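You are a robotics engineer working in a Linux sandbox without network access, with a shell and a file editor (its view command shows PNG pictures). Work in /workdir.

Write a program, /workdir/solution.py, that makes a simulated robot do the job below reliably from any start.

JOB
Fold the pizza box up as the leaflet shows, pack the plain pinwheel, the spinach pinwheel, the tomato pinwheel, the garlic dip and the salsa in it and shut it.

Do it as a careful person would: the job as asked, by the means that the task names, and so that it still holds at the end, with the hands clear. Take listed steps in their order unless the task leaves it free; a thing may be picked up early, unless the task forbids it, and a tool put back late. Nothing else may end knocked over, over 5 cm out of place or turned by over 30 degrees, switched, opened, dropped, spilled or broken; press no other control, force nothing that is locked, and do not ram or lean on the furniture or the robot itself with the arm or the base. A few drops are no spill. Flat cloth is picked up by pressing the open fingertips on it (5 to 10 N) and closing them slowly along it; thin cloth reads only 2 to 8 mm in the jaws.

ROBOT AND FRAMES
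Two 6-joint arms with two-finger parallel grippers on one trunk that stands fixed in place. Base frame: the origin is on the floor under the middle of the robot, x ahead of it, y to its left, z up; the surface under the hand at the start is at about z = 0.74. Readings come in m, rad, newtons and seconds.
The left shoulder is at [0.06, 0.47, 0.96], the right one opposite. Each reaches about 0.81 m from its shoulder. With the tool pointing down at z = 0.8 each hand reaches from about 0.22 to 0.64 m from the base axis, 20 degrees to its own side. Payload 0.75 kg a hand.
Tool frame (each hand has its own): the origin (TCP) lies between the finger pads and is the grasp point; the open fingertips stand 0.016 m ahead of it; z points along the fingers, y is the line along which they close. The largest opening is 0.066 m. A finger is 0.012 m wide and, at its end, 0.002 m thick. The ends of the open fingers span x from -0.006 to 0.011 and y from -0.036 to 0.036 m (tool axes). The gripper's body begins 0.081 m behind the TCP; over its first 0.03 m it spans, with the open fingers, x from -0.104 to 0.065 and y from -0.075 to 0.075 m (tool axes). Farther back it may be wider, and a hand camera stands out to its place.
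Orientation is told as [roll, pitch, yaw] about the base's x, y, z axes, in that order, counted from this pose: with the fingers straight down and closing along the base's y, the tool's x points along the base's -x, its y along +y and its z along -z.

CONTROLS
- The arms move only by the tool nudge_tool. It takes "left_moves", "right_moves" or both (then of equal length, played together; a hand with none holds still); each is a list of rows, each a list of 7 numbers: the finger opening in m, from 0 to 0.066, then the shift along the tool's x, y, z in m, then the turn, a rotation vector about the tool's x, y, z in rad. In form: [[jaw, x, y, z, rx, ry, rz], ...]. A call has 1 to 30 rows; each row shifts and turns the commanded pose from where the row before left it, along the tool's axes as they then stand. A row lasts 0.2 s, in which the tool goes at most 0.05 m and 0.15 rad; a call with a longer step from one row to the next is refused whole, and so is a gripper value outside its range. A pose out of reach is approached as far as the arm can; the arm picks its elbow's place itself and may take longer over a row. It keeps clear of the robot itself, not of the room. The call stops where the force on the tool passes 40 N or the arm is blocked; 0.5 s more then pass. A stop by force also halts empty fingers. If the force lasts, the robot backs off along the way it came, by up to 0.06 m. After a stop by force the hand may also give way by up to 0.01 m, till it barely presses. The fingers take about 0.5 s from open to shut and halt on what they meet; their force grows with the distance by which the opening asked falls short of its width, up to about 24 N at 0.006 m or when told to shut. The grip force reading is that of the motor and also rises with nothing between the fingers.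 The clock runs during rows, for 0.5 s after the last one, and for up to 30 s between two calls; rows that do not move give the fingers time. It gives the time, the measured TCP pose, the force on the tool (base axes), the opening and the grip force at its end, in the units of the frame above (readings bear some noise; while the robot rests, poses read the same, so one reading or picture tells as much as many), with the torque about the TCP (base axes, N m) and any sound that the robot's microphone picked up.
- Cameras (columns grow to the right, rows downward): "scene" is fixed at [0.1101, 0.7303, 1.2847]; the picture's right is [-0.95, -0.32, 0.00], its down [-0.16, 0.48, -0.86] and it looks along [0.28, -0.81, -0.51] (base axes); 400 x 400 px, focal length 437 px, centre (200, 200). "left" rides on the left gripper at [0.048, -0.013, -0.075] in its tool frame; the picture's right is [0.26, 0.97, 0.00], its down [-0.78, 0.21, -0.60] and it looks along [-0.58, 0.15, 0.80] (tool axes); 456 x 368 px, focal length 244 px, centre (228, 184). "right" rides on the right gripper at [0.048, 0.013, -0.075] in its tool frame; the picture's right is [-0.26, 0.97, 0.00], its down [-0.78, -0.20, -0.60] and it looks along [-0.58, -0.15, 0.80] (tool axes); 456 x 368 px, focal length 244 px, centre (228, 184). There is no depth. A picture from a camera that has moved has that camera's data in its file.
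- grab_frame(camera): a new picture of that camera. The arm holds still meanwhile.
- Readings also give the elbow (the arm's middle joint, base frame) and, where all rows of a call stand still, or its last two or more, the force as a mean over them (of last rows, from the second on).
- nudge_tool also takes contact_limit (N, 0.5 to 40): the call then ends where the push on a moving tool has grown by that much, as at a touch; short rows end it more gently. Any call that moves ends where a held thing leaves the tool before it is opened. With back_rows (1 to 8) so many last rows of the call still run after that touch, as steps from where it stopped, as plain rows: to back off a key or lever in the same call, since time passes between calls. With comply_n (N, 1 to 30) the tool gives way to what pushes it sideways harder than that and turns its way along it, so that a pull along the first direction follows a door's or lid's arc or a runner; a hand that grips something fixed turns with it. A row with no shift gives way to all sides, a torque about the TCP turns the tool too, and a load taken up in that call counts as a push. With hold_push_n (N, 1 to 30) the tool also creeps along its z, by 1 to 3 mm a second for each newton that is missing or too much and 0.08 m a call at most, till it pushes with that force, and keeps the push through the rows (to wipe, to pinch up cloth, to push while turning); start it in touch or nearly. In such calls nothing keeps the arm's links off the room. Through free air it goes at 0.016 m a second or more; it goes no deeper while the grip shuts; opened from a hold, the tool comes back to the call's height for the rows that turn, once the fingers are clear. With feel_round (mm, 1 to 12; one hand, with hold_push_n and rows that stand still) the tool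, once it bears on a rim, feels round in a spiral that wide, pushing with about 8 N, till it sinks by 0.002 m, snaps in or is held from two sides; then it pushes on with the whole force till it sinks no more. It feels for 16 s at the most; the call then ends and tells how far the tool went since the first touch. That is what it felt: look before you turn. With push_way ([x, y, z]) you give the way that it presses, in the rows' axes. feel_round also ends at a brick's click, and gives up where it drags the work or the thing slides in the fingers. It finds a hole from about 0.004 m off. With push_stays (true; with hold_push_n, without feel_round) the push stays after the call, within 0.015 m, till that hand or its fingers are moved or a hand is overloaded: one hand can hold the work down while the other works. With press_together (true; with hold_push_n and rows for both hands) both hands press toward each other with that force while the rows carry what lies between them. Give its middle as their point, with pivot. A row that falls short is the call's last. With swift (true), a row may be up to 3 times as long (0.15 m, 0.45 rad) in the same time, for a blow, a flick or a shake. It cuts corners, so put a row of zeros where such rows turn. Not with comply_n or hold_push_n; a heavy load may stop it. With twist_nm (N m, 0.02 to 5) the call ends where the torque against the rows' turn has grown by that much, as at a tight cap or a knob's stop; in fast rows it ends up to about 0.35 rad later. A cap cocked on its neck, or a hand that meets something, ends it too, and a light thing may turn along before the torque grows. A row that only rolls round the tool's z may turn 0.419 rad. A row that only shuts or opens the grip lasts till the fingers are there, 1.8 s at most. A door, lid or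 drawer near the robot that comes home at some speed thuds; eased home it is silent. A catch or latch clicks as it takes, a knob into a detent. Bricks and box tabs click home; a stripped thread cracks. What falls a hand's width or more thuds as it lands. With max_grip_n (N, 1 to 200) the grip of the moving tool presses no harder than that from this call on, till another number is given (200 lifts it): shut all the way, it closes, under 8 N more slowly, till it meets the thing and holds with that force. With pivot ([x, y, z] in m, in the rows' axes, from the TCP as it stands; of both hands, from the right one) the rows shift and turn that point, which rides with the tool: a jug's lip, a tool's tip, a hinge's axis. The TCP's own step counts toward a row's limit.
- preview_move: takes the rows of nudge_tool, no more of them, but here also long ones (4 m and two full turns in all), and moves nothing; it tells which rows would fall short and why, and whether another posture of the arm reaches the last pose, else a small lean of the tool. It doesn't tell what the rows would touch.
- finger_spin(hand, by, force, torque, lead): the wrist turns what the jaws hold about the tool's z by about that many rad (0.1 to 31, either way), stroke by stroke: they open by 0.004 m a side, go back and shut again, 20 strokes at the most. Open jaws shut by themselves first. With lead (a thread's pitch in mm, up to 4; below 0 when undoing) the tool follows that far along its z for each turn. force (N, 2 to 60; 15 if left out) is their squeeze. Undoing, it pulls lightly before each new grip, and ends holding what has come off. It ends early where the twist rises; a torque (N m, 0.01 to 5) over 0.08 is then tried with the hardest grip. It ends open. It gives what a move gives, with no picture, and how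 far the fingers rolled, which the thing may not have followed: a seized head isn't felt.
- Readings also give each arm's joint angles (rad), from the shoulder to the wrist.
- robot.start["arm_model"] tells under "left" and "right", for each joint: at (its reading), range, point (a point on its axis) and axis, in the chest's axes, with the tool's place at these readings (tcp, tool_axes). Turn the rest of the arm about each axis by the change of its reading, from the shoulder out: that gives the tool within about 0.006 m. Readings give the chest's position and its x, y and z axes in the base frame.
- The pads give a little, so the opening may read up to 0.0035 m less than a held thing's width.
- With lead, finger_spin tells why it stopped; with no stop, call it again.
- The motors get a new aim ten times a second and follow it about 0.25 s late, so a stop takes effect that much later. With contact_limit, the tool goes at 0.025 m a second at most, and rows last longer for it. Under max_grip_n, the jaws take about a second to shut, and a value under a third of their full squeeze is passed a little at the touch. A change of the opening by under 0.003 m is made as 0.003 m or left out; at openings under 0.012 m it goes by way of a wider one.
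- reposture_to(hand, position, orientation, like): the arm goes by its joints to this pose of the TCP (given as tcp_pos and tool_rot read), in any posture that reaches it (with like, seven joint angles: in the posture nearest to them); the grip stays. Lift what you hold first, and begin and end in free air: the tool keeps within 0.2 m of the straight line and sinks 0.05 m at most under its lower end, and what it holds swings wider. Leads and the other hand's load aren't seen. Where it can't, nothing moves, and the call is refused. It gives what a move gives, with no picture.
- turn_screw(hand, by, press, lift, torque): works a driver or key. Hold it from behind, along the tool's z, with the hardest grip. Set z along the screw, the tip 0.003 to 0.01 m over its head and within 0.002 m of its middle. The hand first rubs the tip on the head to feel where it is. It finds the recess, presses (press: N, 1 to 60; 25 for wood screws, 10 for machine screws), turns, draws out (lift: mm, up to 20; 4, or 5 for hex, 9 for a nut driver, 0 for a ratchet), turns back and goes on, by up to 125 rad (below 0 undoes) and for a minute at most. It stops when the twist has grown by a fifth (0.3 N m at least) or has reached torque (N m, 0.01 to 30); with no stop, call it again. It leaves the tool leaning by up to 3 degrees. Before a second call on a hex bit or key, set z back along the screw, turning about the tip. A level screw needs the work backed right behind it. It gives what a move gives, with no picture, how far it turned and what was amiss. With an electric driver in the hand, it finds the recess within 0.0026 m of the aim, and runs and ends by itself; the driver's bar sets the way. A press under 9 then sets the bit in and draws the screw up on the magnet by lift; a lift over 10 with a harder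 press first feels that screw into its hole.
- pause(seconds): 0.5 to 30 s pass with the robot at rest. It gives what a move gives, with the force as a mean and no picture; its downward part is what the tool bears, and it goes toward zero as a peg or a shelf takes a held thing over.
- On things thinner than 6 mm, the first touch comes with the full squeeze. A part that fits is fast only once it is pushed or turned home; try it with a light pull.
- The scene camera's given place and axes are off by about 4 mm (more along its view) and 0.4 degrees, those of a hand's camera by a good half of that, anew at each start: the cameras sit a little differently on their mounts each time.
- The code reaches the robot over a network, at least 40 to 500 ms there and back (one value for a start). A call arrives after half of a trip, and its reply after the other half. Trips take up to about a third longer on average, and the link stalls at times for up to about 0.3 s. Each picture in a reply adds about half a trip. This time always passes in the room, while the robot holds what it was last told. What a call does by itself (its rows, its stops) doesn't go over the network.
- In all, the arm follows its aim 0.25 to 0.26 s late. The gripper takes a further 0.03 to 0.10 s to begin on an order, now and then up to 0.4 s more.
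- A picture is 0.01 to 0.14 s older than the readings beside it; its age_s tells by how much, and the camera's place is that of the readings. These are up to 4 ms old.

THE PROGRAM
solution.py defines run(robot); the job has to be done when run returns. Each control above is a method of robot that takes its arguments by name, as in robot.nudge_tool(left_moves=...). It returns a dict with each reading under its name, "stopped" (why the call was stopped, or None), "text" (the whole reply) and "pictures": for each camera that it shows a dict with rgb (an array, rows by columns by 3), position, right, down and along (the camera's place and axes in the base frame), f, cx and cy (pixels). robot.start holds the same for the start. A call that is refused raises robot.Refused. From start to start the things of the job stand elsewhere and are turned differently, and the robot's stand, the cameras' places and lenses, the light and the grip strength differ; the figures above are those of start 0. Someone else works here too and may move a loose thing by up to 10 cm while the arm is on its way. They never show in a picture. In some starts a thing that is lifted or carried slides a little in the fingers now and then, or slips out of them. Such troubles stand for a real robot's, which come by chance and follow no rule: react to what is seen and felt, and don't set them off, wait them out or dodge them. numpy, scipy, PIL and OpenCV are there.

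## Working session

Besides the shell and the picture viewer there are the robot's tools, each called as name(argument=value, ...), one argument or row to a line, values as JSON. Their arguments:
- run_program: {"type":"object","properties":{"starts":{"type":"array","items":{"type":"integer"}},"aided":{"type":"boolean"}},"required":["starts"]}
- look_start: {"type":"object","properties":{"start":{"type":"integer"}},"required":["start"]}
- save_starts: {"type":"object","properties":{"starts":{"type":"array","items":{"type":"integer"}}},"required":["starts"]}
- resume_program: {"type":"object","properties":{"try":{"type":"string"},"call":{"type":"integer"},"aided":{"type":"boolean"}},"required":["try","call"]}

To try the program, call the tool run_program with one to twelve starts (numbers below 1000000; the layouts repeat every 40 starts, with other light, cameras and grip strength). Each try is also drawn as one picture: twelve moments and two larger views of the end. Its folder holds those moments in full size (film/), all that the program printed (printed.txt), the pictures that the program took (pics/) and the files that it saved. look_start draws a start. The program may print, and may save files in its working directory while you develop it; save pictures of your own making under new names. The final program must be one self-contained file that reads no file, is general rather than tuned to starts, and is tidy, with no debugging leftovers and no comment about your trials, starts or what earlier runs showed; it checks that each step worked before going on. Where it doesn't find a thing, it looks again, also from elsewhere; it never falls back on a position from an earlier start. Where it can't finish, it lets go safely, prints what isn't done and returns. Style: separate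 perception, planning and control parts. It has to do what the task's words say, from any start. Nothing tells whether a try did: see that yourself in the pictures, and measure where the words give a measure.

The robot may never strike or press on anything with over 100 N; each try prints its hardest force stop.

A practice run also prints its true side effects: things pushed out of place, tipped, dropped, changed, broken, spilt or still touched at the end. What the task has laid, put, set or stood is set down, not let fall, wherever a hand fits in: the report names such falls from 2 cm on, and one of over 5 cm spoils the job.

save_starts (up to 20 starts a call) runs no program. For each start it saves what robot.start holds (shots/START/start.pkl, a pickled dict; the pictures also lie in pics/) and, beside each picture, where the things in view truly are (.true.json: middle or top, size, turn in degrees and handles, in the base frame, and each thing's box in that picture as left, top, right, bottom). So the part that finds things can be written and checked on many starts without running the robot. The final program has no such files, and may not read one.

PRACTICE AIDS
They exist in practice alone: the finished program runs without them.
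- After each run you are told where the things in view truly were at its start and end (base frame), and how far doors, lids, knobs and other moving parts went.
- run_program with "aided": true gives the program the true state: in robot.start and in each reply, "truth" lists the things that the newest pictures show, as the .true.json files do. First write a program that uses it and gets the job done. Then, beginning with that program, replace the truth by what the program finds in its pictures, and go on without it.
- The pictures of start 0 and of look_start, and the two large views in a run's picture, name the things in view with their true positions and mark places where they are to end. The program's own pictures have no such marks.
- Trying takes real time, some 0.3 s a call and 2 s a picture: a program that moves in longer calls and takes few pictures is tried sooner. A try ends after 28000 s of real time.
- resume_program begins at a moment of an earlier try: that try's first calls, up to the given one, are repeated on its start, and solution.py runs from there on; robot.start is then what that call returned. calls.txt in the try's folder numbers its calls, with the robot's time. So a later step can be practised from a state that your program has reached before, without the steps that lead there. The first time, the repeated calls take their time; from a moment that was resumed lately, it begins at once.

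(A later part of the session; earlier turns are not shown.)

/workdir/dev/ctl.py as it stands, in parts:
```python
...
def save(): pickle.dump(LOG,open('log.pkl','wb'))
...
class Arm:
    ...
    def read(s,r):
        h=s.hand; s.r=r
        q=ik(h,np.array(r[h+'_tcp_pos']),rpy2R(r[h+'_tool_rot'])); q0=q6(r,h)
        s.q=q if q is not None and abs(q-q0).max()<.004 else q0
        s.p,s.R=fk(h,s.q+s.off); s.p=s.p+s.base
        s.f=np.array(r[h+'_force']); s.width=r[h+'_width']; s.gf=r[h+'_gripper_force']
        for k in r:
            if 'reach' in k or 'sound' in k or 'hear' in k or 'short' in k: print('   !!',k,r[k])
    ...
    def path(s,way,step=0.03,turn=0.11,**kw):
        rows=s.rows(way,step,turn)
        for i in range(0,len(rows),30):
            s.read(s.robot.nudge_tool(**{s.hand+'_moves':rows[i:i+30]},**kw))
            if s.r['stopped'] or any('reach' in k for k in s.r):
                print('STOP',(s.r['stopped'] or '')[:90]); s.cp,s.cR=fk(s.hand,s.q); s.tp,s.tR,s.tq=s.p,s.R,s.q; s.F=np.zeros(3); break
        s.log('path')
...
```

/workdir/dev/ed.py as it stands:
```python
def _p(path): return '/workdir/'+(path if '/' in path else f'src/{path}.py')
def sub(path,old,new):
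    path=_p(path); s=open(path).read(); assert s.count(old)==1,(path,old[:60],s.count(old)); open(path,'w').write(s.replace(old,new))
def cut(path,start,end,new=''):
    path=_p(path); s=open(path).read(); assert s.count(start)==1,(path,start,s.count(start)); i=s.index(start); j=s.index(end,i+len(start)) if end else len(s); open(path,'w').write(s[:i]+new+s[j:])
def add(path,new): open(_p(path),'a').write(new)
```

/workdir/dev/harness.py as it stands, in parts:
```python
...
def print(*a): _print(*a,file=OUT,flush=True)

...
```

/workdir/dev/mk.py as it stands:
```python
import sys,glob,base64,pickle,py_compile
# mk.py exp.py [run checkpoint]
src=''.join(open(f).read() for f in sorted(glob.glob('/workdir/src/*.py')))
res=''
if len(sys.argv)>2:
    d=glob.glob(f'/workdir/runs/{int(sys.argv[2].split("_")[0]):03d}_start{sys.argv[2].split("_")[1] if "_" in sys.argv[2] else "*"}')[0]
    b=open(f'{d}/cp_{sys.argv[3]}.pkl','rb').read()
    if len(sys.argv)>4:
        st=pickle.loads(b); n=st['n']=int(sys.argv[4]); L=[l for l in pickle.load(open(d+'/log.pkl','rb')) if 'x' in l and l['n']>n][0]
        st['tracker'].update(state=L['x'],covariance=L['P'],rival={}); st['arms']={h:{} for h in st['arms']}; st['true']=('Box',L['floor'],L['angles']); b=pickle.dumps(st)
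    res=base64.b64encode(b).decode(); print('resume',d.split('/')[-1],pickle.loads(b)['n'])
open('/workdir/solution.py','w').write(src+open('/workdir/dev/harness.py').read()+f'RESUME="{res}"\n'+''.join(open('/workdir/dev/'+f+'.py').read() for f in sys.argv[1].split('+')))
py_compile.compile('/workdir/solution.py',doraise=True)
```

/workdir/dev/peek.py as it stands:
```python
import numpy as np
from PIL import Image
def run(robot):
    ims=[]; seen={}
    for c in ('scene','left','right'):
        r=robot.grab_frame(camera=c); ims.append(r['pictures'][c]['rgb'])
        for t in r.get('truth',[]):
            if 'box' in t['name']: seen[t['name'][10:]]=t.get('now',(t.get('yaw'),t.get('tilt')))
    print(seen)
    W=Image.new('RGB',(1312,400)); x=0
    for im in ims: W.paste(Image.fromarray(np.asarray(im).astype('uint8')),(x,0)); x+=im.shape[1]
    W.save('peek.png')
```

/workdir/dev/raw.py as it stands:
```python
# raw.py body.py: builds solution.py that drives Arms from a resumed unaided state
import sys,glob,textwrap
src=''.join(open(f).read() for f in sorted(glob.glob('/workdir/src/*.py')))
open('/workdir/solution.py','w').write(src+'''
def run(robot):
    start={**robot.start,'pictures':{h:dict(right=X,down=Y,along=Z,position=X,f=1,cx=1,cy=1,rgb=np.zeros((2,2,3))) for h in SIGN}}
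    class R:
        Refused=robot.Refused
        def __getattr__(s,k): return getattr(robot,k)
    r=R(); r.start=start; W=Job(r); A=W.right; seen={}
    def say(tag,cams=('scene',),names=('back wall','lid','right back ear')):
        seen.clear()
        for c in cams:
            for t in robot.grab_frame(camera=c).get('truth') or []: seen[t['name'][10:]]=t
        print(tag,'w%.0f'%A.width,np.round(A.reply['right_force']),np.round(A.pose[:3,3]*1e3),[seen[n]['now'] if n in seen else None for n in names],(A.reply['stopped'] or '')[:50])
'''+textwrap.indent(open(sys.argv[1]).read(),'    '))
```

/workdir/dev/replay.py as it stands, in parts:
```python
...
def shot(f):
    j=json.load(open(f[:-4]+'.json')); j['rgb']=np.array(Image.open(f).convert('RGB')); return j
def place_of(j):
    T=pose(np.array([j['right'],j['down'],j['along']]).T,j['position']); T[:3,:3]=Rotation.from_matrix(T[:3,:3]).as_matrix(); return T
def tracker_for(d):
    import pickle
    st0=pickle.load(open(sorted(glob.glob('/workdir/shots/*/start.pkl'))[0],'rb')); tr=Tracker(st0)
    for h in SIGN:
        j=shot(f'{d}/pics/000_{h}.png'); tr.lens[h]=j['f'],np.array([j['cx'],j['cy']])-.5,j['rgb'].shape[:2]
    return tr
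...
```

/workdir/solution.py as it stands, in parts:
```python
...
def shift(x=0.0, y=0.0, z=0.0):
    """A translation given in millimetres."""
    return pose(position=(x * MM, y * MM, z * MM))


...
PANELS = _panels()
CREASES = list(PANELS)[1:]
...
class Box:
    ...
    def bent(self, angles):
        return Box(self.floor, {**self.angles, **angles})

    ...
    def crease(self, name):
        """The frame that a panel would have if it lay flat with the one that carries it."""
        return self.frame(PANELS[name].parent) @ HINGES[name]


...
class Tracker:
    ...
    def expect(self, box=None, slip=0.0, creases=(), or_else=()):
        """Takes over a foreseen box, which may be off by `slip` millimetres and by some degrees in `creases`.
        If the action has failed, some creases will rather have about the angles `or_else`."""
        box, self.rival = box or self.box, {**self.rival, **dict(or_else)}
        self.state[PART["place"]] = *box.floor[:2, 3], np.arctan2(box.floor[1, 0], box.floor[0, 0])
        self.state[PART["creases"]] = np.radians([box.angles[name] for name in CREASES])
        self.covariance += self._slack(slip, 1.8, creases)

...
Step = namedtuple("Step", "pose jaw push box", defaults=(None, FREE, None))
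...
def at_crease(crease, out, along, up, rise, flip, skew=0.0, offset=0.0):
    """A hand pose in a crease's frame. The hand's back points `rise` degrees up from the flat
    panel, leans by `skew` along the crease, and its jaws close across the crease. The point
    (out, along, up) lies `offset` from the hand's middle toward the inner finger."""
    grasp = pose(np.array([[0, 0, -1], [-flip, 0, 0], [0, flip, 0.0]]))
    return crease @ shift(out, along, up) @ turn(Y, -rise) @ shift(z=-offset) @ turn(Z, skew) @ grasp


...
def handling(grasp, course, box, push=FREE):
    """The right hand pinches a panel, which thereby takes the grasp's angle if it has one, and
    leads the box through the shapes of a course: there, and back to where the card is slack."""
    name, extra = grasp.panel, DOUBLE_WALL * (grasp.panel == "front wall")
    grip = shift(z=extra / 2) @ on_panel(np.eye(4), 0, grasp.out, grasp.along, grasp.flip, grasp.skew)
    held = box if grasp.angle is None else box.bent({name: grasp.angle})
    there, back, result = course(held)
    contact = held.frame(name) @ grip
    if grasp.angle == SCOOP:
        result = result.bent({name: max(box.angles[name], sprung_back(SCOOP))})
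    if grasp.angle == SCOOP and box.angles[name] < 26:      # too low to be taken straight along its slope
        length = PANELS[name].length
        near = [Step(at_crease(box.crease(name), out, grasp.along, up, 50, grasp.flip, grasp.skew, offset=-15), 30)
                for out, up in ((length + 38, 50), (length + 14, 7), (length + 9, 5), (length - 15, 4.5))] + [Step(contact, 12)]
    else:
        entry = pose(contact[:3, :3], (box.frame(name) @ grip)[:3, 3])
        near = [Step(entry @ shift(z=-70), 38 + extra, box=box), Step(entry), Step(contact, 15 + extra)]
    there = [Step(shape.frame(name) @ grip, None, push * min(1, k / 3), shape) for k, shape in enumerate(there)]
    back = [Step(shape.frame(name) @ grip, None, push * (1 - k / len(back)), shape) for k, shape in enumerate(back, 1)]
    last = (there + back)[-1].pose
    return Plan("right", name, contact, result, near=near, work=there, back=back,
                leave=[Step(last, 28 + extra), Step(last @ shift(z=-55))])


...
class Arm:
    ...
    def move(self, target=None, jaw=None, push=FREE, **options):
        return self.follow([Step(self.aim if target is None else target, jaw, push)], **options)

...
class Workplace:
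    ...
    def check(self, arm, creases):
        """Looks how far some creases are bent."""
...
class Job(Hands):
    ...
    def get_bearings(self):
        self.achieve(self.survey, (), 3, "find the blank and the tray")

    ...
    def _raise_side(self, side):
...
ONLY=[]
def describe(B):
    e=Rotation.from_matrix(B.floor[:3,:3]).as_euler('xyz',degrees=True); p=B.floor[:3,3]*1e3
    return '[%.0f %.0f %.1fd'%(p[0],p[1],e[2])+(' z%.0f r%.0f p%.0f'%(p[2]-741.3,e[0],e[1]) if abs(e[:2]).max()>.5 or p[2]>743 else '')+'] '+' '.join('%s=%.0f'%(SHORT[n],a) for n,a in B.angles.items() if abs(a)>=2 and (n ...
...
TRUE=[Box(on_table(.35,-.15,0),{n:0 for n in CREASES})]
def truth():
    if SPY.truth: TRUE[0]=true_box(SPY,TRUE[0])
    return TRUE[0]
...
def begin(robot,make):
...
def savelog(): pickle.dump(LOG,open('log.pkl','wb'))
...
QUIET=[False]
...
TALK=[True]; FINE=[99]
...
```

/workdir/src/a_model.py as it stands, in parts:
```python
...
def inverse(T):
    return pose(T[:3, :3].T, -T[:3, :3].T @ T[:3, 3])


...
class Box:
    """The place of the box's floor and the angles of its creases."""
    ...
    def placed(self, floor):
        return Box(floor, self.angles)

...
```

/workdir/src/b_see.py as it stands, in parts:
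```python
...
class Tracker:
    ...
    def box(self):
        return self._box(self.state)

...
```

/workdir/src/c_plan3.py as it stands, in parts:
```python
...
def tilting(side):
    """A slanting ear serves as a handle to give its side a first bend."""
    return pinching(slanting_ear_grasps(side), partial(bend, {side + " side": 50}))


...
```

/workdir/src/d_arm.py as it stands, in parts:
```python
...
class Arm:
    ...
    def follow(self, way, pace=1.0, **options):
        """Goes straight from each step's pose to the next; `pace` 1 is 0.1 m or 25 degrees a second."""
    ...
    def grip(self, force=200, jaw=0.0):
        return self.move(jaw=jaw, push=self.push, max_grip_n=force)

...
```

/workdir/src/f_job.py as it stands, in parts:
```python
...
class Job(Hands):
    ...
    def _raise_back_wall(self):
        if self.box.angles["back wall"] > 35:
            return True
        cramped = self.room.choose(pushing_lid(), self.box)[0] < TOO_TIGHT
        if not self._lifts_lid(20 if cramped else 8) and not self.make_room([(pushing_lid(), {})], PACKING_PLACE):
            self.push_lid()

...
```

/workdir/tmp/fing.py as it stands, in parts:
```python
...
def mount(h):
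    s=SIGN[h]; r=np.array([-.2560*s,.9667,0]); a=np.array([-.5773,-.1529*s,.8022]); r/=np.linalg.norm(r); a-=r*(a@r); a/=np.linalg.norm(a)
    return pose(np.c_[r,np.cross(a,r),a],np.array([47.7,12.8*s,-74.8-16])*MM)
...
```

```bash
cd /workdir; cut -c1-170 runs/096_start1012/out.txt
```

```text
[372 -105 4.3d] FW=89 WT=91 IW=88 BW=15 L=3 FL=83 FS=89 FFE=90 FBE=84 FWi=85 NS=89 NFE=90 NBE=78 NWi=85 ['', 'inside', 'wall top', 'inner wall', 'front wall', 'left front
12   #4 r uncl m95 s0.0 z0 err -12 9 0.8d WT=91-5~1 IW=88+6~1 FWi=87-6~2
33   #14 l uncl m115 s0.0 z0 err -4 -1 0.1d WT=91-5~1 IW=88+6~1 FWi=87-5~1
46 SURVEYED [372 -105 4.0d] BW=15 L=3 FBE=84 NBE=78 [368 -107 4.0d] BW=16 L=3 FBE=82 NBE=77
46 == lid_push[False, 0, 0] hold_down[left, (0, 10, 1.3), 32, 100, 66.0] spare 14 t=1517 
50    . l w65.6 g0 (-39 -5 6.7) (25 5 7.8) [372 -104 4.3d] BW=15 L=3 FBE=84 NBE=78
52   #22 r uncl m56 s0.2 z0 err -5 -3 -0.3d WT=91-5~1 IW=88+6~1 FWi=87-5~1 NWi=86-3~1
53    . r w49.6 g0 (18 -310 53.3) (-32 -310 53.2) [372 -104 4.2d] BW=15 L=3 FBE=84 NBE=78
54    . r w49.6 g0 (18 -277 98.2) (-32 -277 98.1) [372 -104 4.2d] BW=15 L=16 FBE=84 NBE=79
55    . r w49.6 g0 (19 -249 125.9) (-30 -249 126.1) [372 -104 4.2d] BW=15 L=26 FBE=84 NBE=80
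56    . r w49.6 g0 (20 -206 135.5) (-30 -206 135.4) [372 -104 4.2d] BW=15 L=37 FBE=84 NBE=82
57    . r w49.6 g0 (20 -166 128.4) (-30 -166 128.4) [372 -104 4.2d] BW=15 L=29 FBE=84 NBE=86
58    . r w49.6 g0 (19 -134 107.1) (-31 -134 106.9) [372 -104 4.2d] BW=59 L=30 FBE=87 NBE=86
59    . r w49.6 g0 (18 -108 106.4) (-31 -108 106.5) [372 -104 4.2d] BW=73 L=29 FBE=87 NBE=88
60    . r w49.6 g0 (17 -84 118.0) (-33 -84 118.0) [372 -104 4.2d] BW=83 L=29 FBE=87 NBE=88
61    . r w49.6 g0 (15 -70 120.9) (-35 -70 120.9) [372 -104 4.2d] BW=89 L=29 FBE=87 NBE=88
63    . r w49.6 g0 (21 -104 108.4) (-29 -103 108.2) [372 -104 4.3d] BW=80 L=22 FBE=89 NBE=88
64    . r w49.6 g0 (21 -125 95.8) (-29 -124 95.6) [372 -104 4.2d] BW=70 L=19 FBE=88 NBE=88
65    . r w49.6 g0 (18 -149 112.2) (-31 -149 112.3) [372 -104 4.2d] BW=59 L=17 FBE=88 NBE=88
66    . r w49.6 g0 (19 -186 130.9) (-30 -186 130.6) [372 -104 4.2d] BW=48 L=15 FBE=88 NBE=88
67    . r w49.6 g0 (20 -226 131.1) (-29 -226 131.0) [372 -104 4.0d] BW=48 L=13 FBE=88 NBE=85
68    . r w49.6 g0 (19 -283 148.8) (-30 -283 148.5) [372 -104 4.3d] BW=40 L=13 FBE=85 NBE=85
71 == hold_down[(0, 98, 52), 0, -90, 66.0]  spare 14 t=1568 
77    . r w65.3 g0 (29 93 49.6) (-36 94 49.8) [373 -106 4.5d] BW=39 L=13 FBE=85 NBE=85
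79    . r w65.6 g0 (32 93 144.3) (-34 94 143.6) [373 -107 4.5d] BW=38 L=13 FBE=85 NBE=85
79 DONE f [373 -107 4.5d] BW=38 L=13 FBE=85 NBE=85 [368 -109 4.1d] BW=40 L=12 FBE=82 NBE=76
86 == ferry plain pinwheel t=1607
     pl[34 -35 13] sp(448 98 14) to(533 97 14) ga(405 181 14) sa(495 180 14)
102 == ferry spinach pinwheel t=1636
109   #34 l uncl m49 s0.0 z0 err -5 -2 -0.6d WT=92-5~1 IW=88+6~1 FBE=85-3~3 FWi=87-5~1 NBE=85-10~3 NWi=86-3~1
   STOP 113 stopped in row 7 (left hand): the held thing left the tool; the commanded pose is now the measured one
     pl[34 -35 13] sp(454 93 14) to(533 97 14) ga(405 181 14) sa(495 180 14)
pack the five things: the spinach pinwheel is not in the fingers; trying again
128   #40 l uncl m32 s0.0 z1 err -5 -1 -0.7d WT=92-5~1 IW=88+6~1 FBE=85-3~2 FWi=87-5~1 NBE=85-10~3 NWi=86-3~1
128 == ferry spinach pinwheel t=1687
     pl[34 -35 13] sp[-43 -39 13] to(533 97 14) ga(405 181 14) sa(495 180 14)
142 == ferry tomato pinwheel t=1712
144   #45 l uncl m105 s0.0 z0 err -4 -2 -0.7d WT=92-5~1 IW=88+6~1 FWi=87-5~1 NBE=85-10~3 NWi=86-3~1
146   #46 l uncl m14 s0.0 z0 err -4 -1 -0.7d WT=92-5~1 IW=88+6~1 FWi=87-5~1 NBE=85-10~3 NWi=86-3~1
     pl[34 -35 13] sp[-43 -39 13] to[-3 5 13] ga(405 181 14) sa(495 180 14)
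156 == ferry garlic dip t=1735
     pl[34 -35 13] sp[-43 -39 13] to[-3 5 13] ga[35 47 13] sa(495 180 14)
170 == ferry salsa t=1761
172   #53 l uncl m0 s0.0 z0 err -4 -1 -0.6d WT=92-5~1 IW=88+6~1 FL=82-3~1 FWi=87-5~0 NBE=85-10~3 NWi=86-3~1
176   #54 l uncl m0 s0.0 z0 err -4 -1 -0.6d WT=92-5~1 IW=88+6~1 FL=82-3~1 FWi=87-5~0 NBE=85-10~3 NWi=86-3~1
     pl[35 -36 13] sp[-43 -39 13] to[-2 5 13] ga[35 46 13] sa[-40 47 13]
186 == lid_push[True, 0, 0] flap_tuck[0, 36] spare 14 t=1788 [371 -105 5.1d] BW=38 L=12 FBE=85 NBE=85
205 == hold_down[(0, 45, 49), 10, -90, 66.0]  spare 14 t=1828 [373 -104 5.1d] BW=90 L=92 FBE=90 NBE=90
END [373 -104 5.1d] BW=90 L=92 FBE=90 NBE=90
```

```bash
cd /workdir; python3 - <<'E'
import sys; sys.path.insert(0,'/workdir/dev')
from ed import *
sub('f_job','if self.box.angles["back wall"] > 35:','if self.box.angles["back wall"] > 33:')
E
cat src/*.py > tmp/final_v17.py; python3 - <<'E'
import sys; __name__='m'
exec(open('/workdir/dev/replay.py').read().split("if __name__")[0])
np.set_printoptions(precision=2,suppress=True)
d='/workdir/runs/092_start1021'; tr=tracker_for(d)
fs=[f for f in sorted(glob.glob(d+'/pics/*right.png')) if 130<int(f.split('/')[-1][:3])<212]
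for k,f in enumerate(fs):
    T=place_of(shot(f))@inverse(tr.mount['right']); print(f[-13:-10],np.round(T[:3,3]*1e3).astype(int),'%.2f'%T[2,2],end=' | ')
L=[l.split() for l in open(d+'/calls.txt')]
print(); print(' '.join(l[0]+l[3][0].upper()+'%.0f'%(float(l[1])-float(p[1])) for p,l in zip(L,L[1:]) if l[0].isdigit() and 109<int(l[0])<180))
E
```

```text
131 [ 325 -357  816] -0.88 | 133 [ 308 -196  843] -0.99 | 144 [ 339 -312  846] -0.92 | 147 [ 546 -327  799] -1.00 | 156 [ 551 -352  800] -0.78 | 158 [ 545 -371  800] -0.77 | 165 [ 483 -241  796] -0.74 | 167 [ 546 -349  800] -0.77 | 174 [ 523 -330  831] -0.74 | 176 [ 547 -329  800] -0.77 | 183 [ 532 -242  799] -0.80 | 185 [ 551 -312  799] -0.76 | 192 [ 564 -314  802] -0.88 | 194 [ 550 -294  801] -0.77 | 200 [ 497 -215  833] -0.71 | 203 [ 548 -274  799] -0.77 | 209 [ 535 -280  877] -0.84 | 211 [ 547 -256  797] -0.78 | 
110N4 111N2 112N7 113N2 114G0 115N4 116G0 117N2 118N1 119N2 120N1 121N5 122N2 123N7 124G0 125N5 126G0 127N3 128N1 129N1 130N1 131N7 132G0 133N7 134G0 135N3 136N1 137N1 138N2 139N4 140G0 141N4 142G0 143N3 144N1 145N1 146N2 147N6 148G0 149N6 150G0 151N3 152N1 153N1 154N2 155N2 156G0 157N2 158G0 159N3 160N1 161N1 162N2 163N6 164G0 165N7 166G0 167N3 168N1 169N1 170N2 171N2 172G0 173N2 174G0 175N3 176N1 177N5 178P9 179N2
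```

```bash
cd /workdir; python3 - <<'E'
from PIL import Image
d='/workdir/runs/092_start1021/pics/'
fs=['147','158','167','185','203','211']
W=Image.new('RGB',(456*3,368*2))
for i,f in enumerate(fs): W.paste(Image.open(d+f+'_right.png').convert('RGB'),((i%3)*456,(i//3)*368))
W.save('/workdir/tmp/a.png')
E
cat runs/092_start1021/printed.txt | head -9
```

```text
Done: find the blank and the tray
fold the far side up: the fingers missed the card; trying again
fold the far side up: the fingers missed the card; trying again
fold the far side up: the fingers missed the card; trying again
fold the far side up: the fingers missed the card; trying again
fold the far side up: the fingers missed the card; trying again
fold the far side up: the fingers missed the card; trying again
Done: fold the sides up
Done: turn the front ears in
```

View /workdir/tmp/a.png

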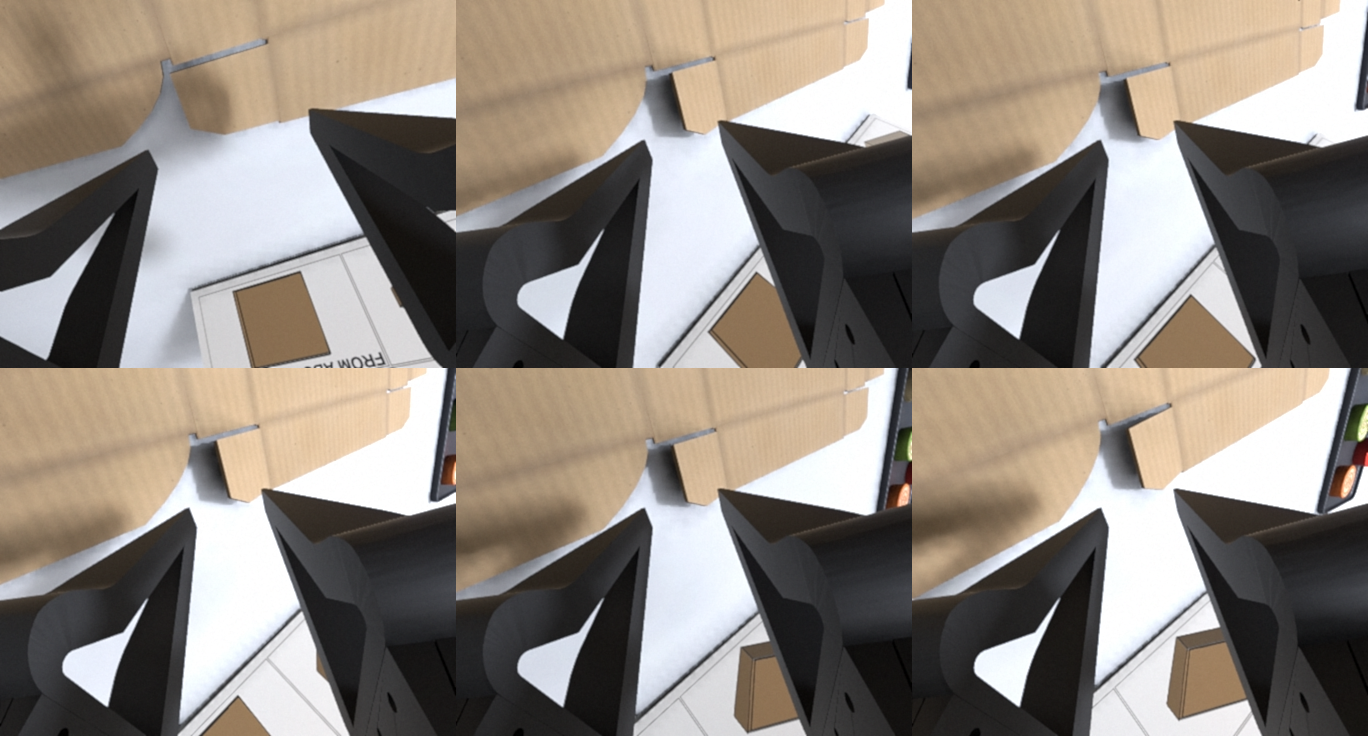

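```bash
cd /workdir; python3 - <<'E'
import sys; sys.path.insert(0,'/workdir/dev')
from ed import *
sub('c_plan2','''        length = PANELS[name].length
        near = [Step(at_crease(box.crease(name), out, grasp.along, up, 50, grasp.flip, grasp.skew, offset=-15), 30)
''','''        length, jaw = PANELS[name].length, max(30, 10 + 1.5 * box.angles[name])     # the upper finger passes over its edge
        near = [Step(at_crease(box.crease(name), out, grasp.along, up, 50, grasp.flip, grasp.skew, offset=-jaw / 2), jaw)
''')
E
cat > dev/h25.py <<'E'
def run(robot):
    class R:
        Refused=robot.Refused
        def __getattr__(s,k): return getattr(robot,k)
    r=R(); pics={}; tr=[]
    for c in ('scene','left','right'):
        g=robot.grab_frame(camera=c); pics.update(g['pictures']); tr+=g['truth']
    r.start={**robot.start,'pictures':pics,'truth':tr}
    W=begin(r,Job); QUIET[0]=True; TALK[0]=False; LIMIT[0]=SPY.t+2600
    TRUE[0]=TRUE[0].bent({'near side':84,'near back ear':20,'far back ear':24})
    B=truth(); print(describe(B))
    W.tracker.expect(B,0,{n:4 for n in CREASES if B.angles[n]>5})
    ONLY[:]=["FBE","FS"]
    try:
        W.get_bearings()
        for old in (1,0):
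            OLD[0]=old; W.check(W.right,['far side','far back ear']); print(SPY.n,'old',old,describe(truth()),describe(W.box))
            TALK[0]=True
            try: W._raise_side('far')
            except Trouble as t: print('TROUBLE',t)
            TALK[0]=False
    except (Trouble,Enough) as t: print('TROUBLE',repr(t))
    finally: savelog()
OLD=[0]
E
python3 dev/mk.py h25; sed -i 's/max(30, 10 + 1.5 \* box.angles\[name\])/30 if OLD[0] else &/' solution.py; grep -c "30 if OLD" solution.py
```

```text
1
```

resume_program(
  try="092_start1021",
  call=123,
  aided=true,
)

```text
start 1021: the program ran to its end; ended at 330 s after 5 calls; force stops 0; side effects: none; picture: runs/097_start1021/film.png
truly, at the start (base frame, m): pizza box middle [0.436, -0.096, 0.741], turned 178.0 degrees; plain pinwheel middle [0.453, 0.198, 0.754], turned 87.0 degrees; pizza box inside top [0.435, -0.098, 0.743], turned 178.0 degrees; spinach pinwheel middle [0.538, 0.194, 0.754], turned 157.0 degrees; tomato pinwheel middle [0.623, 0.189, 0.754], turned -133.0 degrees; garlic dip middle [0.497, 0.278, 0.754], turned -93.0 degrees; salsa middle [0.587, 0.273, 0.754], turned -93.0 degrees; pizza box right side middle [0.314, -0.091, 0.741], turned to 0.0 degrees (shut 90.0, open 0.0); pizza box right front ear middle [0.32, 0.036, 0.741], turned to -0.0 degrees (shut 90.0, open 0.0); pizza box front wall middle [0.441, 0.03, 0.741], turned to -0.0 degrees (shut 90.0, open 0.0); pizza box wall top middle [0.442, 0.058, 0.741], turned to -0.0 degrees (shut 90.0, open 0.0); pizza box right back ear middle [0.309, -0.216, 0.741], turned to 0.0 degrees (shut 90.0, open 0.0); small orange t-shirt middle [0.522, 0.468, 0.772], its own corners (two of the hem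, then the upper outer ends) [[0.601, 0.473, 0.741], [0.529, 0.465, 0.741], [0.472, 0.567, 0.741], [0.577, 0.392, 0.741]], the middle of its top edge [0.438, 0.491, 0.745], 20% lying open; pizza box inner wall middle [0.443, 0.085, 0.741], turned to 0.0 degrees (shut 90.0, open 0.0); black serving tray middle [0.54, 0.235, 0.746], turned -93.0 degrees; pizza box back wall middle [0.43, -0.222, 0.741], turned to -0.0 degrees (shut 90.0, open 0.0)
truly, at the end (base frame, m): pizza box middle [0.427, -0.184, 0.742], turned 178.0 degrees; plain pinwheel middle [0.453, 0.198, 0.754], turned 87.0 degrees; pizza box inside top [0.427, -0.186, 0.743], turned 178.0 degrees; spinach pinwheel middle [0.538, 0.194, 0.754], turned 157.0 degrees; tomato pinwheel middle [0.623, 0.189, 0.754], turned -133.0 degrees; garlic dip middle [0.497, 0.278, 0.754], turned -93.0 degrees; salsa middle [0.587, 0.273, 0.754], turned -93.0 degrees; pizza box left back ear middle [0.544, -0.313, 0.75], turned to 18.9 degrees (shut 90.0, open 0.0); pizza box left lid wing middle [0.529, -0.439, 0.742], turned to 1.4 degrees (shut 90.0, open 0.0); pizza box back wall middle [0.423, -0.31, 0.742], turned to 0.0 degrees (shut 90.0, open 0.0); pizza box lid middle [0.418, -0.431, 0.742], turned to -0.0 degrees (shut 90.0, open 0.0); pizza box left side middle [0.549, -0.189, 0.741], turned to -0.0 degrees (shut 90.0, open 0.0); pizza box lid flap middle [0.414, -0.548, 0.742], turned to 0.1 degrees (shut 90.0, open 0.0); pizza box right back ear middle [0.322, -0.306, 0.766], turned to -3.0 degrees (shut 90.0, open 0.0); pizza box right lid wing middle [0.307, -0.43, 0.742], turned to 0.0 degrees (shut 90.0, open 0.0); pizza box leaflet middle [0.79, -0.198, 0.873], turned -80.0 degrees
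truly, parts that move: pizza box right side turns from 90 (shut) to 0 (open) degrees: 0 at the start, -0.1 to 142.9 on the way, 83.9 at the end; pizza box right front ear turns from 90 (shut) to 0 (open) degrees: -0 at the start, -14.4 to 1.1 on the way, -1.1 at the end; pizza box front wall turns from 90 (shut) to 0 (open) degrees: -0 at the start, -0 to 1 on the way, 0.1 at the end; pizza box wall top turns from 90 (shut) to 0 (open) degrees: -0 at the start, -0 to 0.3 on the way, 0.2 at the end; pizza box right back ear turns from 90 (shut) to 0 (open) degrees: 0 at the start, -17.3 to 52.1 on the way, -3 at the end; pizza box inner wall turns from 90 (shut) to 0 (open) degrees: 0 at the start, 0 to 0.5 on the way, 0.5 at the end; pizza box back wall turns from 90 (shut) to 0 (open) degrees: -0 at the start, -0.6 to 0.1 on the way, 0 at the end; pizza box left side turns from 90 (shut) to 0 (open) degrees: 0 at the start, -0.1 to 1.2 on the way, -0 at the end
```

```bash
cd /workdir; cut -c1-150 runs/097_start1021/out.txt
```

```text
[427 -184 -2.1d] FBE=19 NS=84 NBE=-3
find the blank and the tray: the right hand finds no free way; trying again
find the blank and the tray: the right hand finds no free way; trying again
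find the blank and the tray: the right hand finds no free way; trying again
TROUBLE Trouble('could not find the blank and the tray')
```

```bash
cd /workdir; python3 - <<'E'
import sys; sys.path.insert(0,'/workdir/dev')
from ed import *
sub('c_plan2','max(30, 10 + 1.5 * box.angles[name])','13 + 1.5 * box.angles[name]')
sub('dev/h25.py','        W.get_bearings()','        W.right.move(shift(-60,0,130)@W.right.pose); W.get_bearings()')
E
python3 dev/mk.py h25; sed -i 's/13 + 1.5 \* box.angles\[name\]/30 if OLD[0] else &/' solution.py; grep -c "30 if OLD" solution.py
```

```text
1
```

resume_program(
  try="092_start1021",
  call=123,
  aided=true,
)

```text
start 1021: the program ran to its end; ended at 511 s after 71 calls; force stops 0; side effects: none; picture: runs/098_start1021/film.png
truly, at the start (base frame, m): pizza box middle [0.436, -0.096, 0.741], turned 178.0 degrees; plain pinwheel middle [0.453, 0.198, 0.754], turned 87.0 degrees; pizza box inside top [0.435, -0.098, 0.743], turned 178.0 degrees; spinach pinwheel middle [0.538, 0.194, 0.754], turned 157.0 degrees; tomato pinwheel middle [0.623, 0.189, 0.754], turned -133.0 degrees; garlic dip middle [0.497, 0.278, 0.754], turned -93.0 degrees; salsa middle [0.587, 0.273, 0.754], turned -93.0 degrees; pizza box right side middle [0.314, -0.091, 0.741], turned to 0.0 degrees (shut 90.0, open 0.0); pizza box right front ear middle [0.32, 0.036, 0.741], turned to -0.0 degrees (shut 90.0, open 0.0); pizza box front wall middle [0.441, 0.03, 0.741], turned to -0.0 degrees (shut 90.0, open 0.0); pizza box wall top middle [0.442, 0.058, 0.741], turned to -0.0 degrees (shut 90.0, open 0.0); pizza box right back ear middle [0.309, -0.216, 0.741], turned to 0.0 degrees (shut 90.0, open 0.0); small orange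 t-shirt middle [0.522, 0.468, 0.772], its own corners (two of the hem, then the upper outer ends) [[0.601, 0.473, 0.741], [0.529, 0.465, 0.741], [0.472, 0.567, 0.741], [0.577, 0.392, 0.741]], the middle of its top edge [0.438, 0.491, 0.745], 20% lying open; pizza box inner wall middle [0.443, 0.085, 0.741], turned to 0.0 degrees (shut 90.0, open 0.0); black serving tray middle [0.54, 0.235, 0.746], turned -93.0 degrees; pizza box back wall middle [0.43, -0.222, 0.741], turned to -0.0 degrees (shut 90.0, open 0.0)
truly, at the end (base frame, m): pizza box middle [0.419, -0.18, 0.742], turned 179.0 degrees; plain pinwheel middle [0.453, 0.198, 0.754], turned 87.0 degrees; pizza box inside top [0.419, -0.182, 0.743], turned 179.0 degrees; spinach pinwheel middle [0.538, 0.194, 0.754], turned 157.0 degrees; tomato pinwheel middle [0.623, 0.189, 0.754], turned -133.0 degrees; pizza box left side middle [0.537, -0.183, 0.753], turned to 28.3 degrees (shut 90.0, open 0.0); pizza box left back ear middle [0.528, -0.306, 0.763], turned to 25.1 degrees (shut 90.0, open 0.0); pizza box left front ear middle [0.539, -0.056, 0.753], turned to 0.8 degrees (shut 90.0, open 0.0); pizza box front wall middle [0.421, -0.054, 0.742], turned to 0.1 degrees (shut 90.0, open 0.0); pizza box back wall middle [0.416, -0.307, 0.741], turned to -0.0 degrees (shut 90.0, open 0.0); pizza box wall top middle [0.422, -0.026, 0.742], turned to -0.0 degrees (shut 90.0, open 0.0); pizza box right side middle [0.319, -0.178, 0.766], turned to 83.8 degrees (shut 90.0, open 0.0); pizza box inner wall middle [0.423, 0.001, 0.742], turned to 0.4 degrees (shut 90.0, open 0.0); pizza box leaflet middle [0.79, -0.198, 0.873], turned -80.0 degrees; pizza box right front ear middle [0.322, -0.051, 0.766], turned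 to -1.0 degrees (shut 90.0, open 0.0); pizza box right back ear middle [0.315, -0.304, 0.766], turned to -2.9 degrees (shut 90.0, open 0.0)
truly, parts that move: pizza box right side turns from 90 (shut) to 0 (open) degrees: 0 at the start, 0 to 83.9 on the way, 83.8 at the end; pizza box right front ear turns from 90 (shut) to 0 (open) degrees: -0 at the start, -1.1 to -0 on the way, -1 at the end; pizza box front wall turns from 90 (shut) to 0 (open) degrees: -0 at the start, -0 to 0.1 on the way, 0.1 at the end; pizza box wall top turns from 90 (shut) to 0 (open) degrees: -0 at the start, -0 to 0.2 on the way, -0 at the end; pizza box right back ear turns from 90 (shut) to 0 (open) degrees: 0 at the start, -3 to 0 on the way, -2.9 at the end; pizza box inner wall turns from 90 (shut) to 0 (open) degrees: 0 at the start, 0 to 0.5 on the way, 0.4 at the end; pizza box back wall turns from 90 (shut) to 0 (open) degrees: -0 at the start, -0.2 to -0 on the way, -0 at the end; pizza box left back ear turns from 90 (shut) to 0 (open) degrees: 18.9 at the start, 18.9 to 47.1 on the way, 25.1 at the end
```

```bash
cd /workdir; cut -c1-150 runs/098_start1021/out.txt
```

```text
[427 -184 -2.1d] FBE=19 NS=84 NBE=-3
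38   #15 l uncl m0 s0.0 z0 err 2 3 -0.2d 
48 old 1 [427 -184 -2.1d] FBE=19 [429 -181 -2.1d] FBE=18
48 == handling[(far back ear, 40, 4, 1, 12, 47), bend]  spare 14 t=449 
53    . r w12.0 g0 (128 -137 19.7) (128 -129 27.9) [426 -177 -0.9d z3 r-0 p-1] FBE=29
55    . r w2.0 g33 (94 -126 44.3) [427 -180 -1.8d] FS=48 FBE=47
57    . r w1.6 g33 (114 -127 41.2) [429 -180 -1.6d] FS=21 FBE=46
58    . r w28.0 g0 (112 -177 71.7) (105 -156 89.5) [428 -180 -1.7d] FS=21 FBE=25
60 old 0 [428 -180 -1.7d] FS=21 FBE=25 [429 -177 -1.3d] FS=21 FBE=24
60 == edge_lift[far side, 1, 0]  spare 14 t=489 
64    . r w65.6 g0 (152 6 25.9) (86 6 27.9) [428 -180 -1.7d] FS=21 FBE=25
65    . r w60.8 g0 (147 5 4.9) (86 5 3.8) [429 -180 -1.7d] FS=21 FBE=25
66    . r w58.4 g9 (145 5 5.1) (86 5 3.7) [429 -180 -1.7d] FS=22 FBE=25
67    . r w43.6 g9 (133 4 33.7) (100 6 5.5) [416 -179 -2.7d] FS=58 FBE=25
68    . r w65.6 g0 (160 4 55.3) (98 4 35.7) [419 -180 -1.3d] FS=28 FBE=25
```

```bash
cd /workdir; cp dev/peek.py solution.py
```

```text
(no output)
```

resume_program(
  try="092_start1021",
  call=127,
  aided=true,
)

```text
start 1021: the program ran to its end; ended at 336 s after 3 calls; force stops 0; side effects: none; picture: runs/099_start1021/film.png
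truly, at the start (base frame, m): pizza box middle [0.436, -0.096, 0.741], turned 178.0 degrees; plain pinwheel middle [0.453, 0.198, 0.754], turned 87.0 degrees; pizza box inside top [0.435, -0.098, 0.743], turned 178.0 degrees; spinach pinwheel middle [0.538, 0.194, 0.754], turned 157.0 degrees; tomato pinwheel middle [0.623, 0.189, 0.754], turned -133.0 degrees; garlic dip middle [0.497, 0.278, 0.754], turned -93.0 degrees; salsa middle [0.587, 0.273, 0.754], turned -93.0 degrees; pizza box right side middle [0.314, -0.091, 0.741], turned to 0.0 degrees (shut 90.0, open 0.0); pizza box right front ear middle [0.32, 0.036, 0.741], turned to -0.0 degrees (shut 90.0, open 0.0); pizza box front wall middle [0.441, 0.03, 0.741], turned to -0.0 degrees (shut 90.0, open 0.0); pizza box wall top middle [0.442, 0.058, 0.741], turned to -0.0 degrees (shut 90.0, open 0.0); pizza box right back ear middle [0.309, -0.216, 0.741], turned to 0.0 degrees (shut 90.0, open 0.0); small orange t-shirt middle [0.522, 0.468, 0.772], its own corners (two of the hem, then the upper outer ends) [[0.601, 0.473, 0.741], [0.529, 0.465, 0.741], [0.472, 0.567, 0.741], [0.577, 0.392, 0.741]], the middle of its top edge [0.438, 0.491, 0.745], 20% lying open; pizza box inner wall middle [0.443, 0.085, 0.741], turned to 0.0 degrees (shut 90.0, open 0.0); black serving tray middle [0.54, 0.235, 0.746], turned -93.0 degrees; pizza box back wall middle [0.43, -0.222, 0.741], turned to -0.0 degrees (shut 90.0, open 0.0)
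truly, at the end (base frame, m): pizza box middle [0.423, -0.17, 0.742], turned -180.0 degrees; plain pinwheel middle [0.453, 0.198, 0.754], turned 87.0 degrees; pizza box inside top [0.423, -0.171, 0.743], turned -180.0 degrees; tomato pinwheel middle [0.623, 0.189, 0.754], turned -133.0 degrees; garlic dip middle [0.497, 0.278, 0.754], turned -93.0 degrees; pizza box left back ear middle [0.545, -0.293, 0.751], turned to 19.2 degrees (shut 90.0, open 0.0); pizza box left lid wing middle [0.536, -0.419, 0.742], turned to 1.4 degrees (shut 90.0, open 0.0); pizza box back wall middle [0.424, -0.296, 0.742], turned to -0.1 degrees (shut 90.0, open 0.0); pizza box left side middle [0.544, -0.169, 0.742], turned to 0.0 degrees (shut 90.0, open 0.0); pizza box lid middle [0.425, -0.417, 0.741], turned to 0.1 degrees (shut 90.0, open 0.0); pizza box right back ear middle [0.323, -0.296, 0.766], turned to -3.0 degrees (shut 90.0, open 0.0); pizza box lid flap middle [0.426, -0.533, 0.742], turned to 0.1 degrees (shut 90.0, open 0.0); pizza box right lid wing middle [0.313, -0.421, 0.742], turned to 0.0 degrees (shut 90.0, open 0.0); pizza box leaflet middle [0.79, -0.198, 0.873], turned -80.0 degrees; pizza box right side middle [0.324, -0.17, 0.766], turned to 83.9 degrees (shut 90.0, open 0.0); pizza box left front ear middle [0.543, -0.041, 0.742], turned to 1.1 degrees (shut 90.0, open 0.0)
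truly, parts that move: pizza box right side turns from 90 (shut) to 0 (open) degrees: 0 at the start, 0 to 83.9 on the way, 83.9 at the end; pizza box right front ear turns from 90 (shut) to 0 (open) degrees: -0 at the start, -0 to -0 on the way, -0 at the end; pizza box front wall turns from 90 (shut) to 0 (open) degrees: -0 at the start, -0 to 0.1 on the way, 0 at the end; pizza box wall top turns from 90 (shut) to 0 (open) degrees: -0 at the start, -0 to -0 on the way, -0 at the end; pizza box right back ear turns from 90 (shut) to 0 (open) degrees: 0 at the start, -3 to 0 on the way, -3 at the end; pizza box inner wall turns from 90 (shut) to 0 (open) degrees: 0 at the start, 0 to 0 on the way, 0 at the end; pizza box back wall turns from 90 (shut) to 0 (open) degrees: -0 at the start, -0.1 to -0 on the way, -0.1 at the end; pizza box left back ear turns from 90 (shut) to 0 (open) degrees: 18.9 at the start, 18.9 to 30.3 on the way, 19.2 at the end
{'': (-180.0, 0), 'inside': (-180.0, None), 'left back ear': 19.2, 'left lid wing': 1.4, 'back wall': -0.1, 'left side': 0.0, 'lid': 0.1, 'right back ear': -3.0, 'lid flap': 0.1, 'right lid wing': 0.0, 'leaflet': (-80.0, 0), 'right side': 83.9, 'left front ear': 1.1, 'front wall': 0.0}
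```

View /workdir/runs/099_start1021/peek.png

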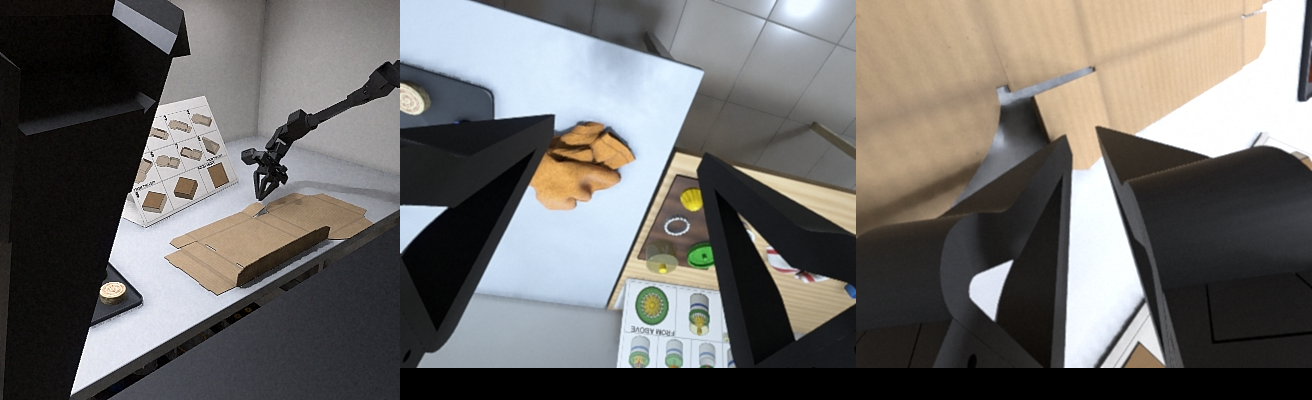

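```bash
cd /workdir; python3 - <<'E'
import sys; sys.path.insert(0,'/workdir/dev')
from ed import *
cut('c_plan2','        length, jaw = PANELS[name].length, 13','    else:\n        entry','''        length = PANELS[name].length
        marks = (38, 50, 30), (14, 7, 30), (9, 5, 30), (-15, 4.5, 30), (-17, 7, 11)
        near = [Step(at_crease(box.crease(name), length + beyond, grasp.along, up, 50, grasp.flip, grasp.skew, -jaw / 2), jaw)
                for beyond, up, jaw in marks] + [Step(contact, 0)]
''')
__name__='m'
exec(open('/workdir/dev/replay.py').read().split("if __name__")[0])
tr=tracker_for('/workdir/runs/092_start1021')
T=place_of(shot(sorted(glob.glob('/workdir/runs/099_start1021/pics/*right.png'))[-1]))@inverse(tr.mount['right'])
open('/workdir/tmp/b2.py','w').write('''C=np.array(%s)
name='far back ear'; B=Box(np.eye(4),{**dict.fromkeys(CREASES,0),name:19}); opt=tilting('far').options[0]
B=B.placed(C@inverse(opt(B).contact)); plan=opt(B); print('start off',np.round((plan.start.pose-A.pose)[:3,3]*1e3))
def tell(tag):
    say(tag,('right',),('left back ear','left side')); print('   ',seen['left side']['centre'])
tell('start'); A.follow(plan['near']); tell('near'); A.grip(); tell('grip'); A.follow(plan['work']); tell('work')
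'''%T.round(6).tolist())
E
sed -n '/^def handling/,/^def morph/p' src/c_plan2.py | sed -n 10,20p; python3 dev/raw.py tmp/b2.py
```

```text
        result = result.bent({name: max(box.angles[name], sprung_back(SCOOP))})
    if grasp.angle == SCOOP and box.angles[name] < 26:      # too low to be taken straight along its slope
        length = PANELS[name].length
        marks = (38, 50, 30), (14, 7, 30), (9, 5, 30), (-15, 4.5, 30), (-17, 7, 11)
        near = [Step(at_crease(box.crease(name), length + beyond, grasp.along, up, 50, grasp.flip, grasp.skew, -jaw / 2), jaw)
                for beyond, up, jaw in marks] + [Step(contact, 0)]
    else:
        entry = pose(contact[:3, :3], (box.frame(name) @ grip)[:3, 3])
        near = [Step(entry @ shift(z=-70), 38 + extra, box=box), Step(entry), Step(contact, 15 + extra)]
    there = [Step(shape.frame(name) @ grip, None, push * min(1, k / 3), shape) for k, shape in enumerate(there)]
    back = [Step(shape.frame(name) @ grip, None, push * (1 - k / len(back)), shape) for k, shape in enumerate(back, 1)]
```

resume_program(
  try="092_start1021",
  call=126,
  aided=true,
)

```text
start 1021: the program ran to its end; ended at 343 s after 7 calls; force stops 0; side effects: pizza box left back ear is still touched; picture: runs/100_start1021/film.png
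truly, at the start (base frame, m): pizza box middle [0.436, -0.096, 0.741], turned 178.0 degrees; plain pinwheel middle [0.453, 0.198, 0.754], turned 87.0 degrees; pizza box inside top [0.435, -0.098, 0.743], turned 178.0 degrees; spinach pinwheel middle [0.538, 0.194, 0.754], turned 157.0 degrees; tomato pinwheel middle [0.623, 0.189, 0.754], turned -133.0 degrees; garlic dip middle [0.497, 0.278, 0.754], turned -93.0 degrees; salsa middle [0.587, 0.273, 0.754], turned -93.0 degrees; pizza box right side middle [0.314, -0.091, 0.741], turned to 0.0 degrees (shut 90.0, open 0.0); pizza box right front ear middle [0.32, 0.036, 0.741], turned to -0.0 degrees (shut 90.0, open 0.0); pizza box front wall middle [0.441, 0.03, 0.741], turned to -0.0 degrees (shut 90.0, open 0.0); pizza box wall top middle [0.442, 0.058, 0.741], turned to -0.0 degrees (shut 90.0, open 0.0); pizza box right back ear middle [0.309, -0.216, 0.741], turned to 0.0 degrees (shut 90.0, open 0.0); small orange t-shirt middle [0.522, 0.468, 0.772], its own corners (two of the hem, then the upper outer ends) [[0.601, 0.473, 0.741], [0.529, 0.465, 0.741], [0.472, 0.567, 0.741], [0.577, 0.392, 0.741]], the middle of its top edge [0.438, 0.491, 0.745], 20% lying open; pizza box inner wall middle [0.443, 0.085, 0.741], turned to 0.0 degrees (shut 90.0, open 0.0); black serving tray middle [0.54, 0.235, 0.746], turned -93.0 degrees; pizza box back wall middle [0.43, -0.222, 0.741], turned to -0.0 degrees (shut 90.0, open 0.0)
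truly, at the end (base frame, m): pizza box middle [0.416, -0.193, 0.741], turned -180.0 degrees; plain pinwheel middle [0.453, 0.198, 0.754], turned 87.0 degrees; pizza box inside top [0.416, -0.195, 0.743], turned -180.0 degrees; spinach pinwheel middle [0.538, 0.194, 0.754], turned 157.0 degrees; tomato pinwheel middle [0.623, 0.189, 0.754], turned -133.0 degrees; garlic dip middle [0.497, 0.278, 0.754], turned -93.0 degrees; salsa middle [0.587, 0.273, 0.754], turned -93.0 degrees; pizza box left back ear middle [0.518, -0.31, 0.773], turned to 47.5 degrees (shut 90.0, open 0.0); pizza box back wall middle [0.417, -0.319, 0.741], turned to 0.0 degrees (shut 90.0, open 0.0); pizza box left lid wing middle [0.528, -0.443, 0.742], turned to 1.4 degrees (shut 90.0, open 0.0); pizza box left side middle [0.531, -0.193, 0.758], turned to 41.8 degrees (shut 90.0, open 0.0); pizza box lid middle [0.417, -0.44, 0.741], turned to -0.0 degrees (shut 90.0, open 0.0); pizza box right back ear middle [0.316, -0.319, 0.766], turned to -3.0 degrees (shut 90.0, open 0.0); pizza box right side middle [0.317, -0.193, 0.766], turned to 83.9 degrees (shut 90.0, open 0.0); pizza box right lid wing middle [0.306, -0.444, 0.742], turned to 0.0 degrees (shut 90.0, open 0.0); pizza box lid flap middle [0.417, -0.557, 0.742], turned to 0.1 degrees (shut 90.0, open 0.0)
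truly, parts that move: pizza box right side turns from 90 (shut) to 0 (open) degrees: 0 at the start, 0 to 83.9 on the way, 83.9 at the end; pizza box right front ear turns from 90 (shut) to 0 (open) degrees: -0 at the start, -0 to -0 on the way, -0 at the end; pizza box front wall turns from 90 (shut) to 0 (open) degrees: -0 at the start, -0 to 0.1 on the way, 0.1 at the end; pizza box wall top turns from 90 (shut) to 0 (open) degrees: -0 at the start, -0 to -0 on the way, -0 at the end; pizza box right back ear turns from 90 (shut) to 0 (open) degrees: 0 at the start, -3 to 0 on the way, -3 at the end; pizza box inner wall turns from 90 (shut) to 0 (open) degrees: 0 at the start, 0 to 0 on the way, 0 at the end; pizza box back wall turns from 90 (shut) to 0 (open) degrees: -0 at the start, -0 to -0 on the way, 0 at the end; pizza box left back ear turns from 90 (shut) to 0 (open) degrees: 18.9 at the start, 18.9 to 47.5 on the way, 47.5 at the end
start off [-1.  3. -0.]
start w30 [-12.   1.   2.] [ 546. -371.  801.] [18.9, -0.0] 
    [0.549, -0.189, 0.741]
near w2 [12. -0. -6.] [ 541. -310.  766.] [44.9, -0.0] 
    [0.55, -0.185, 0.741]
grip w2 [11.  1. -5.] [ 541. -310.  766.] [45.2, -0.0] 
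    [0.549, -0.185, 0.741]
work w2 [ 6.  1. -2.] [ 510. -309.  781.] [47.4, 41.8] 
    [0.531, -0.193, 0.758]
```

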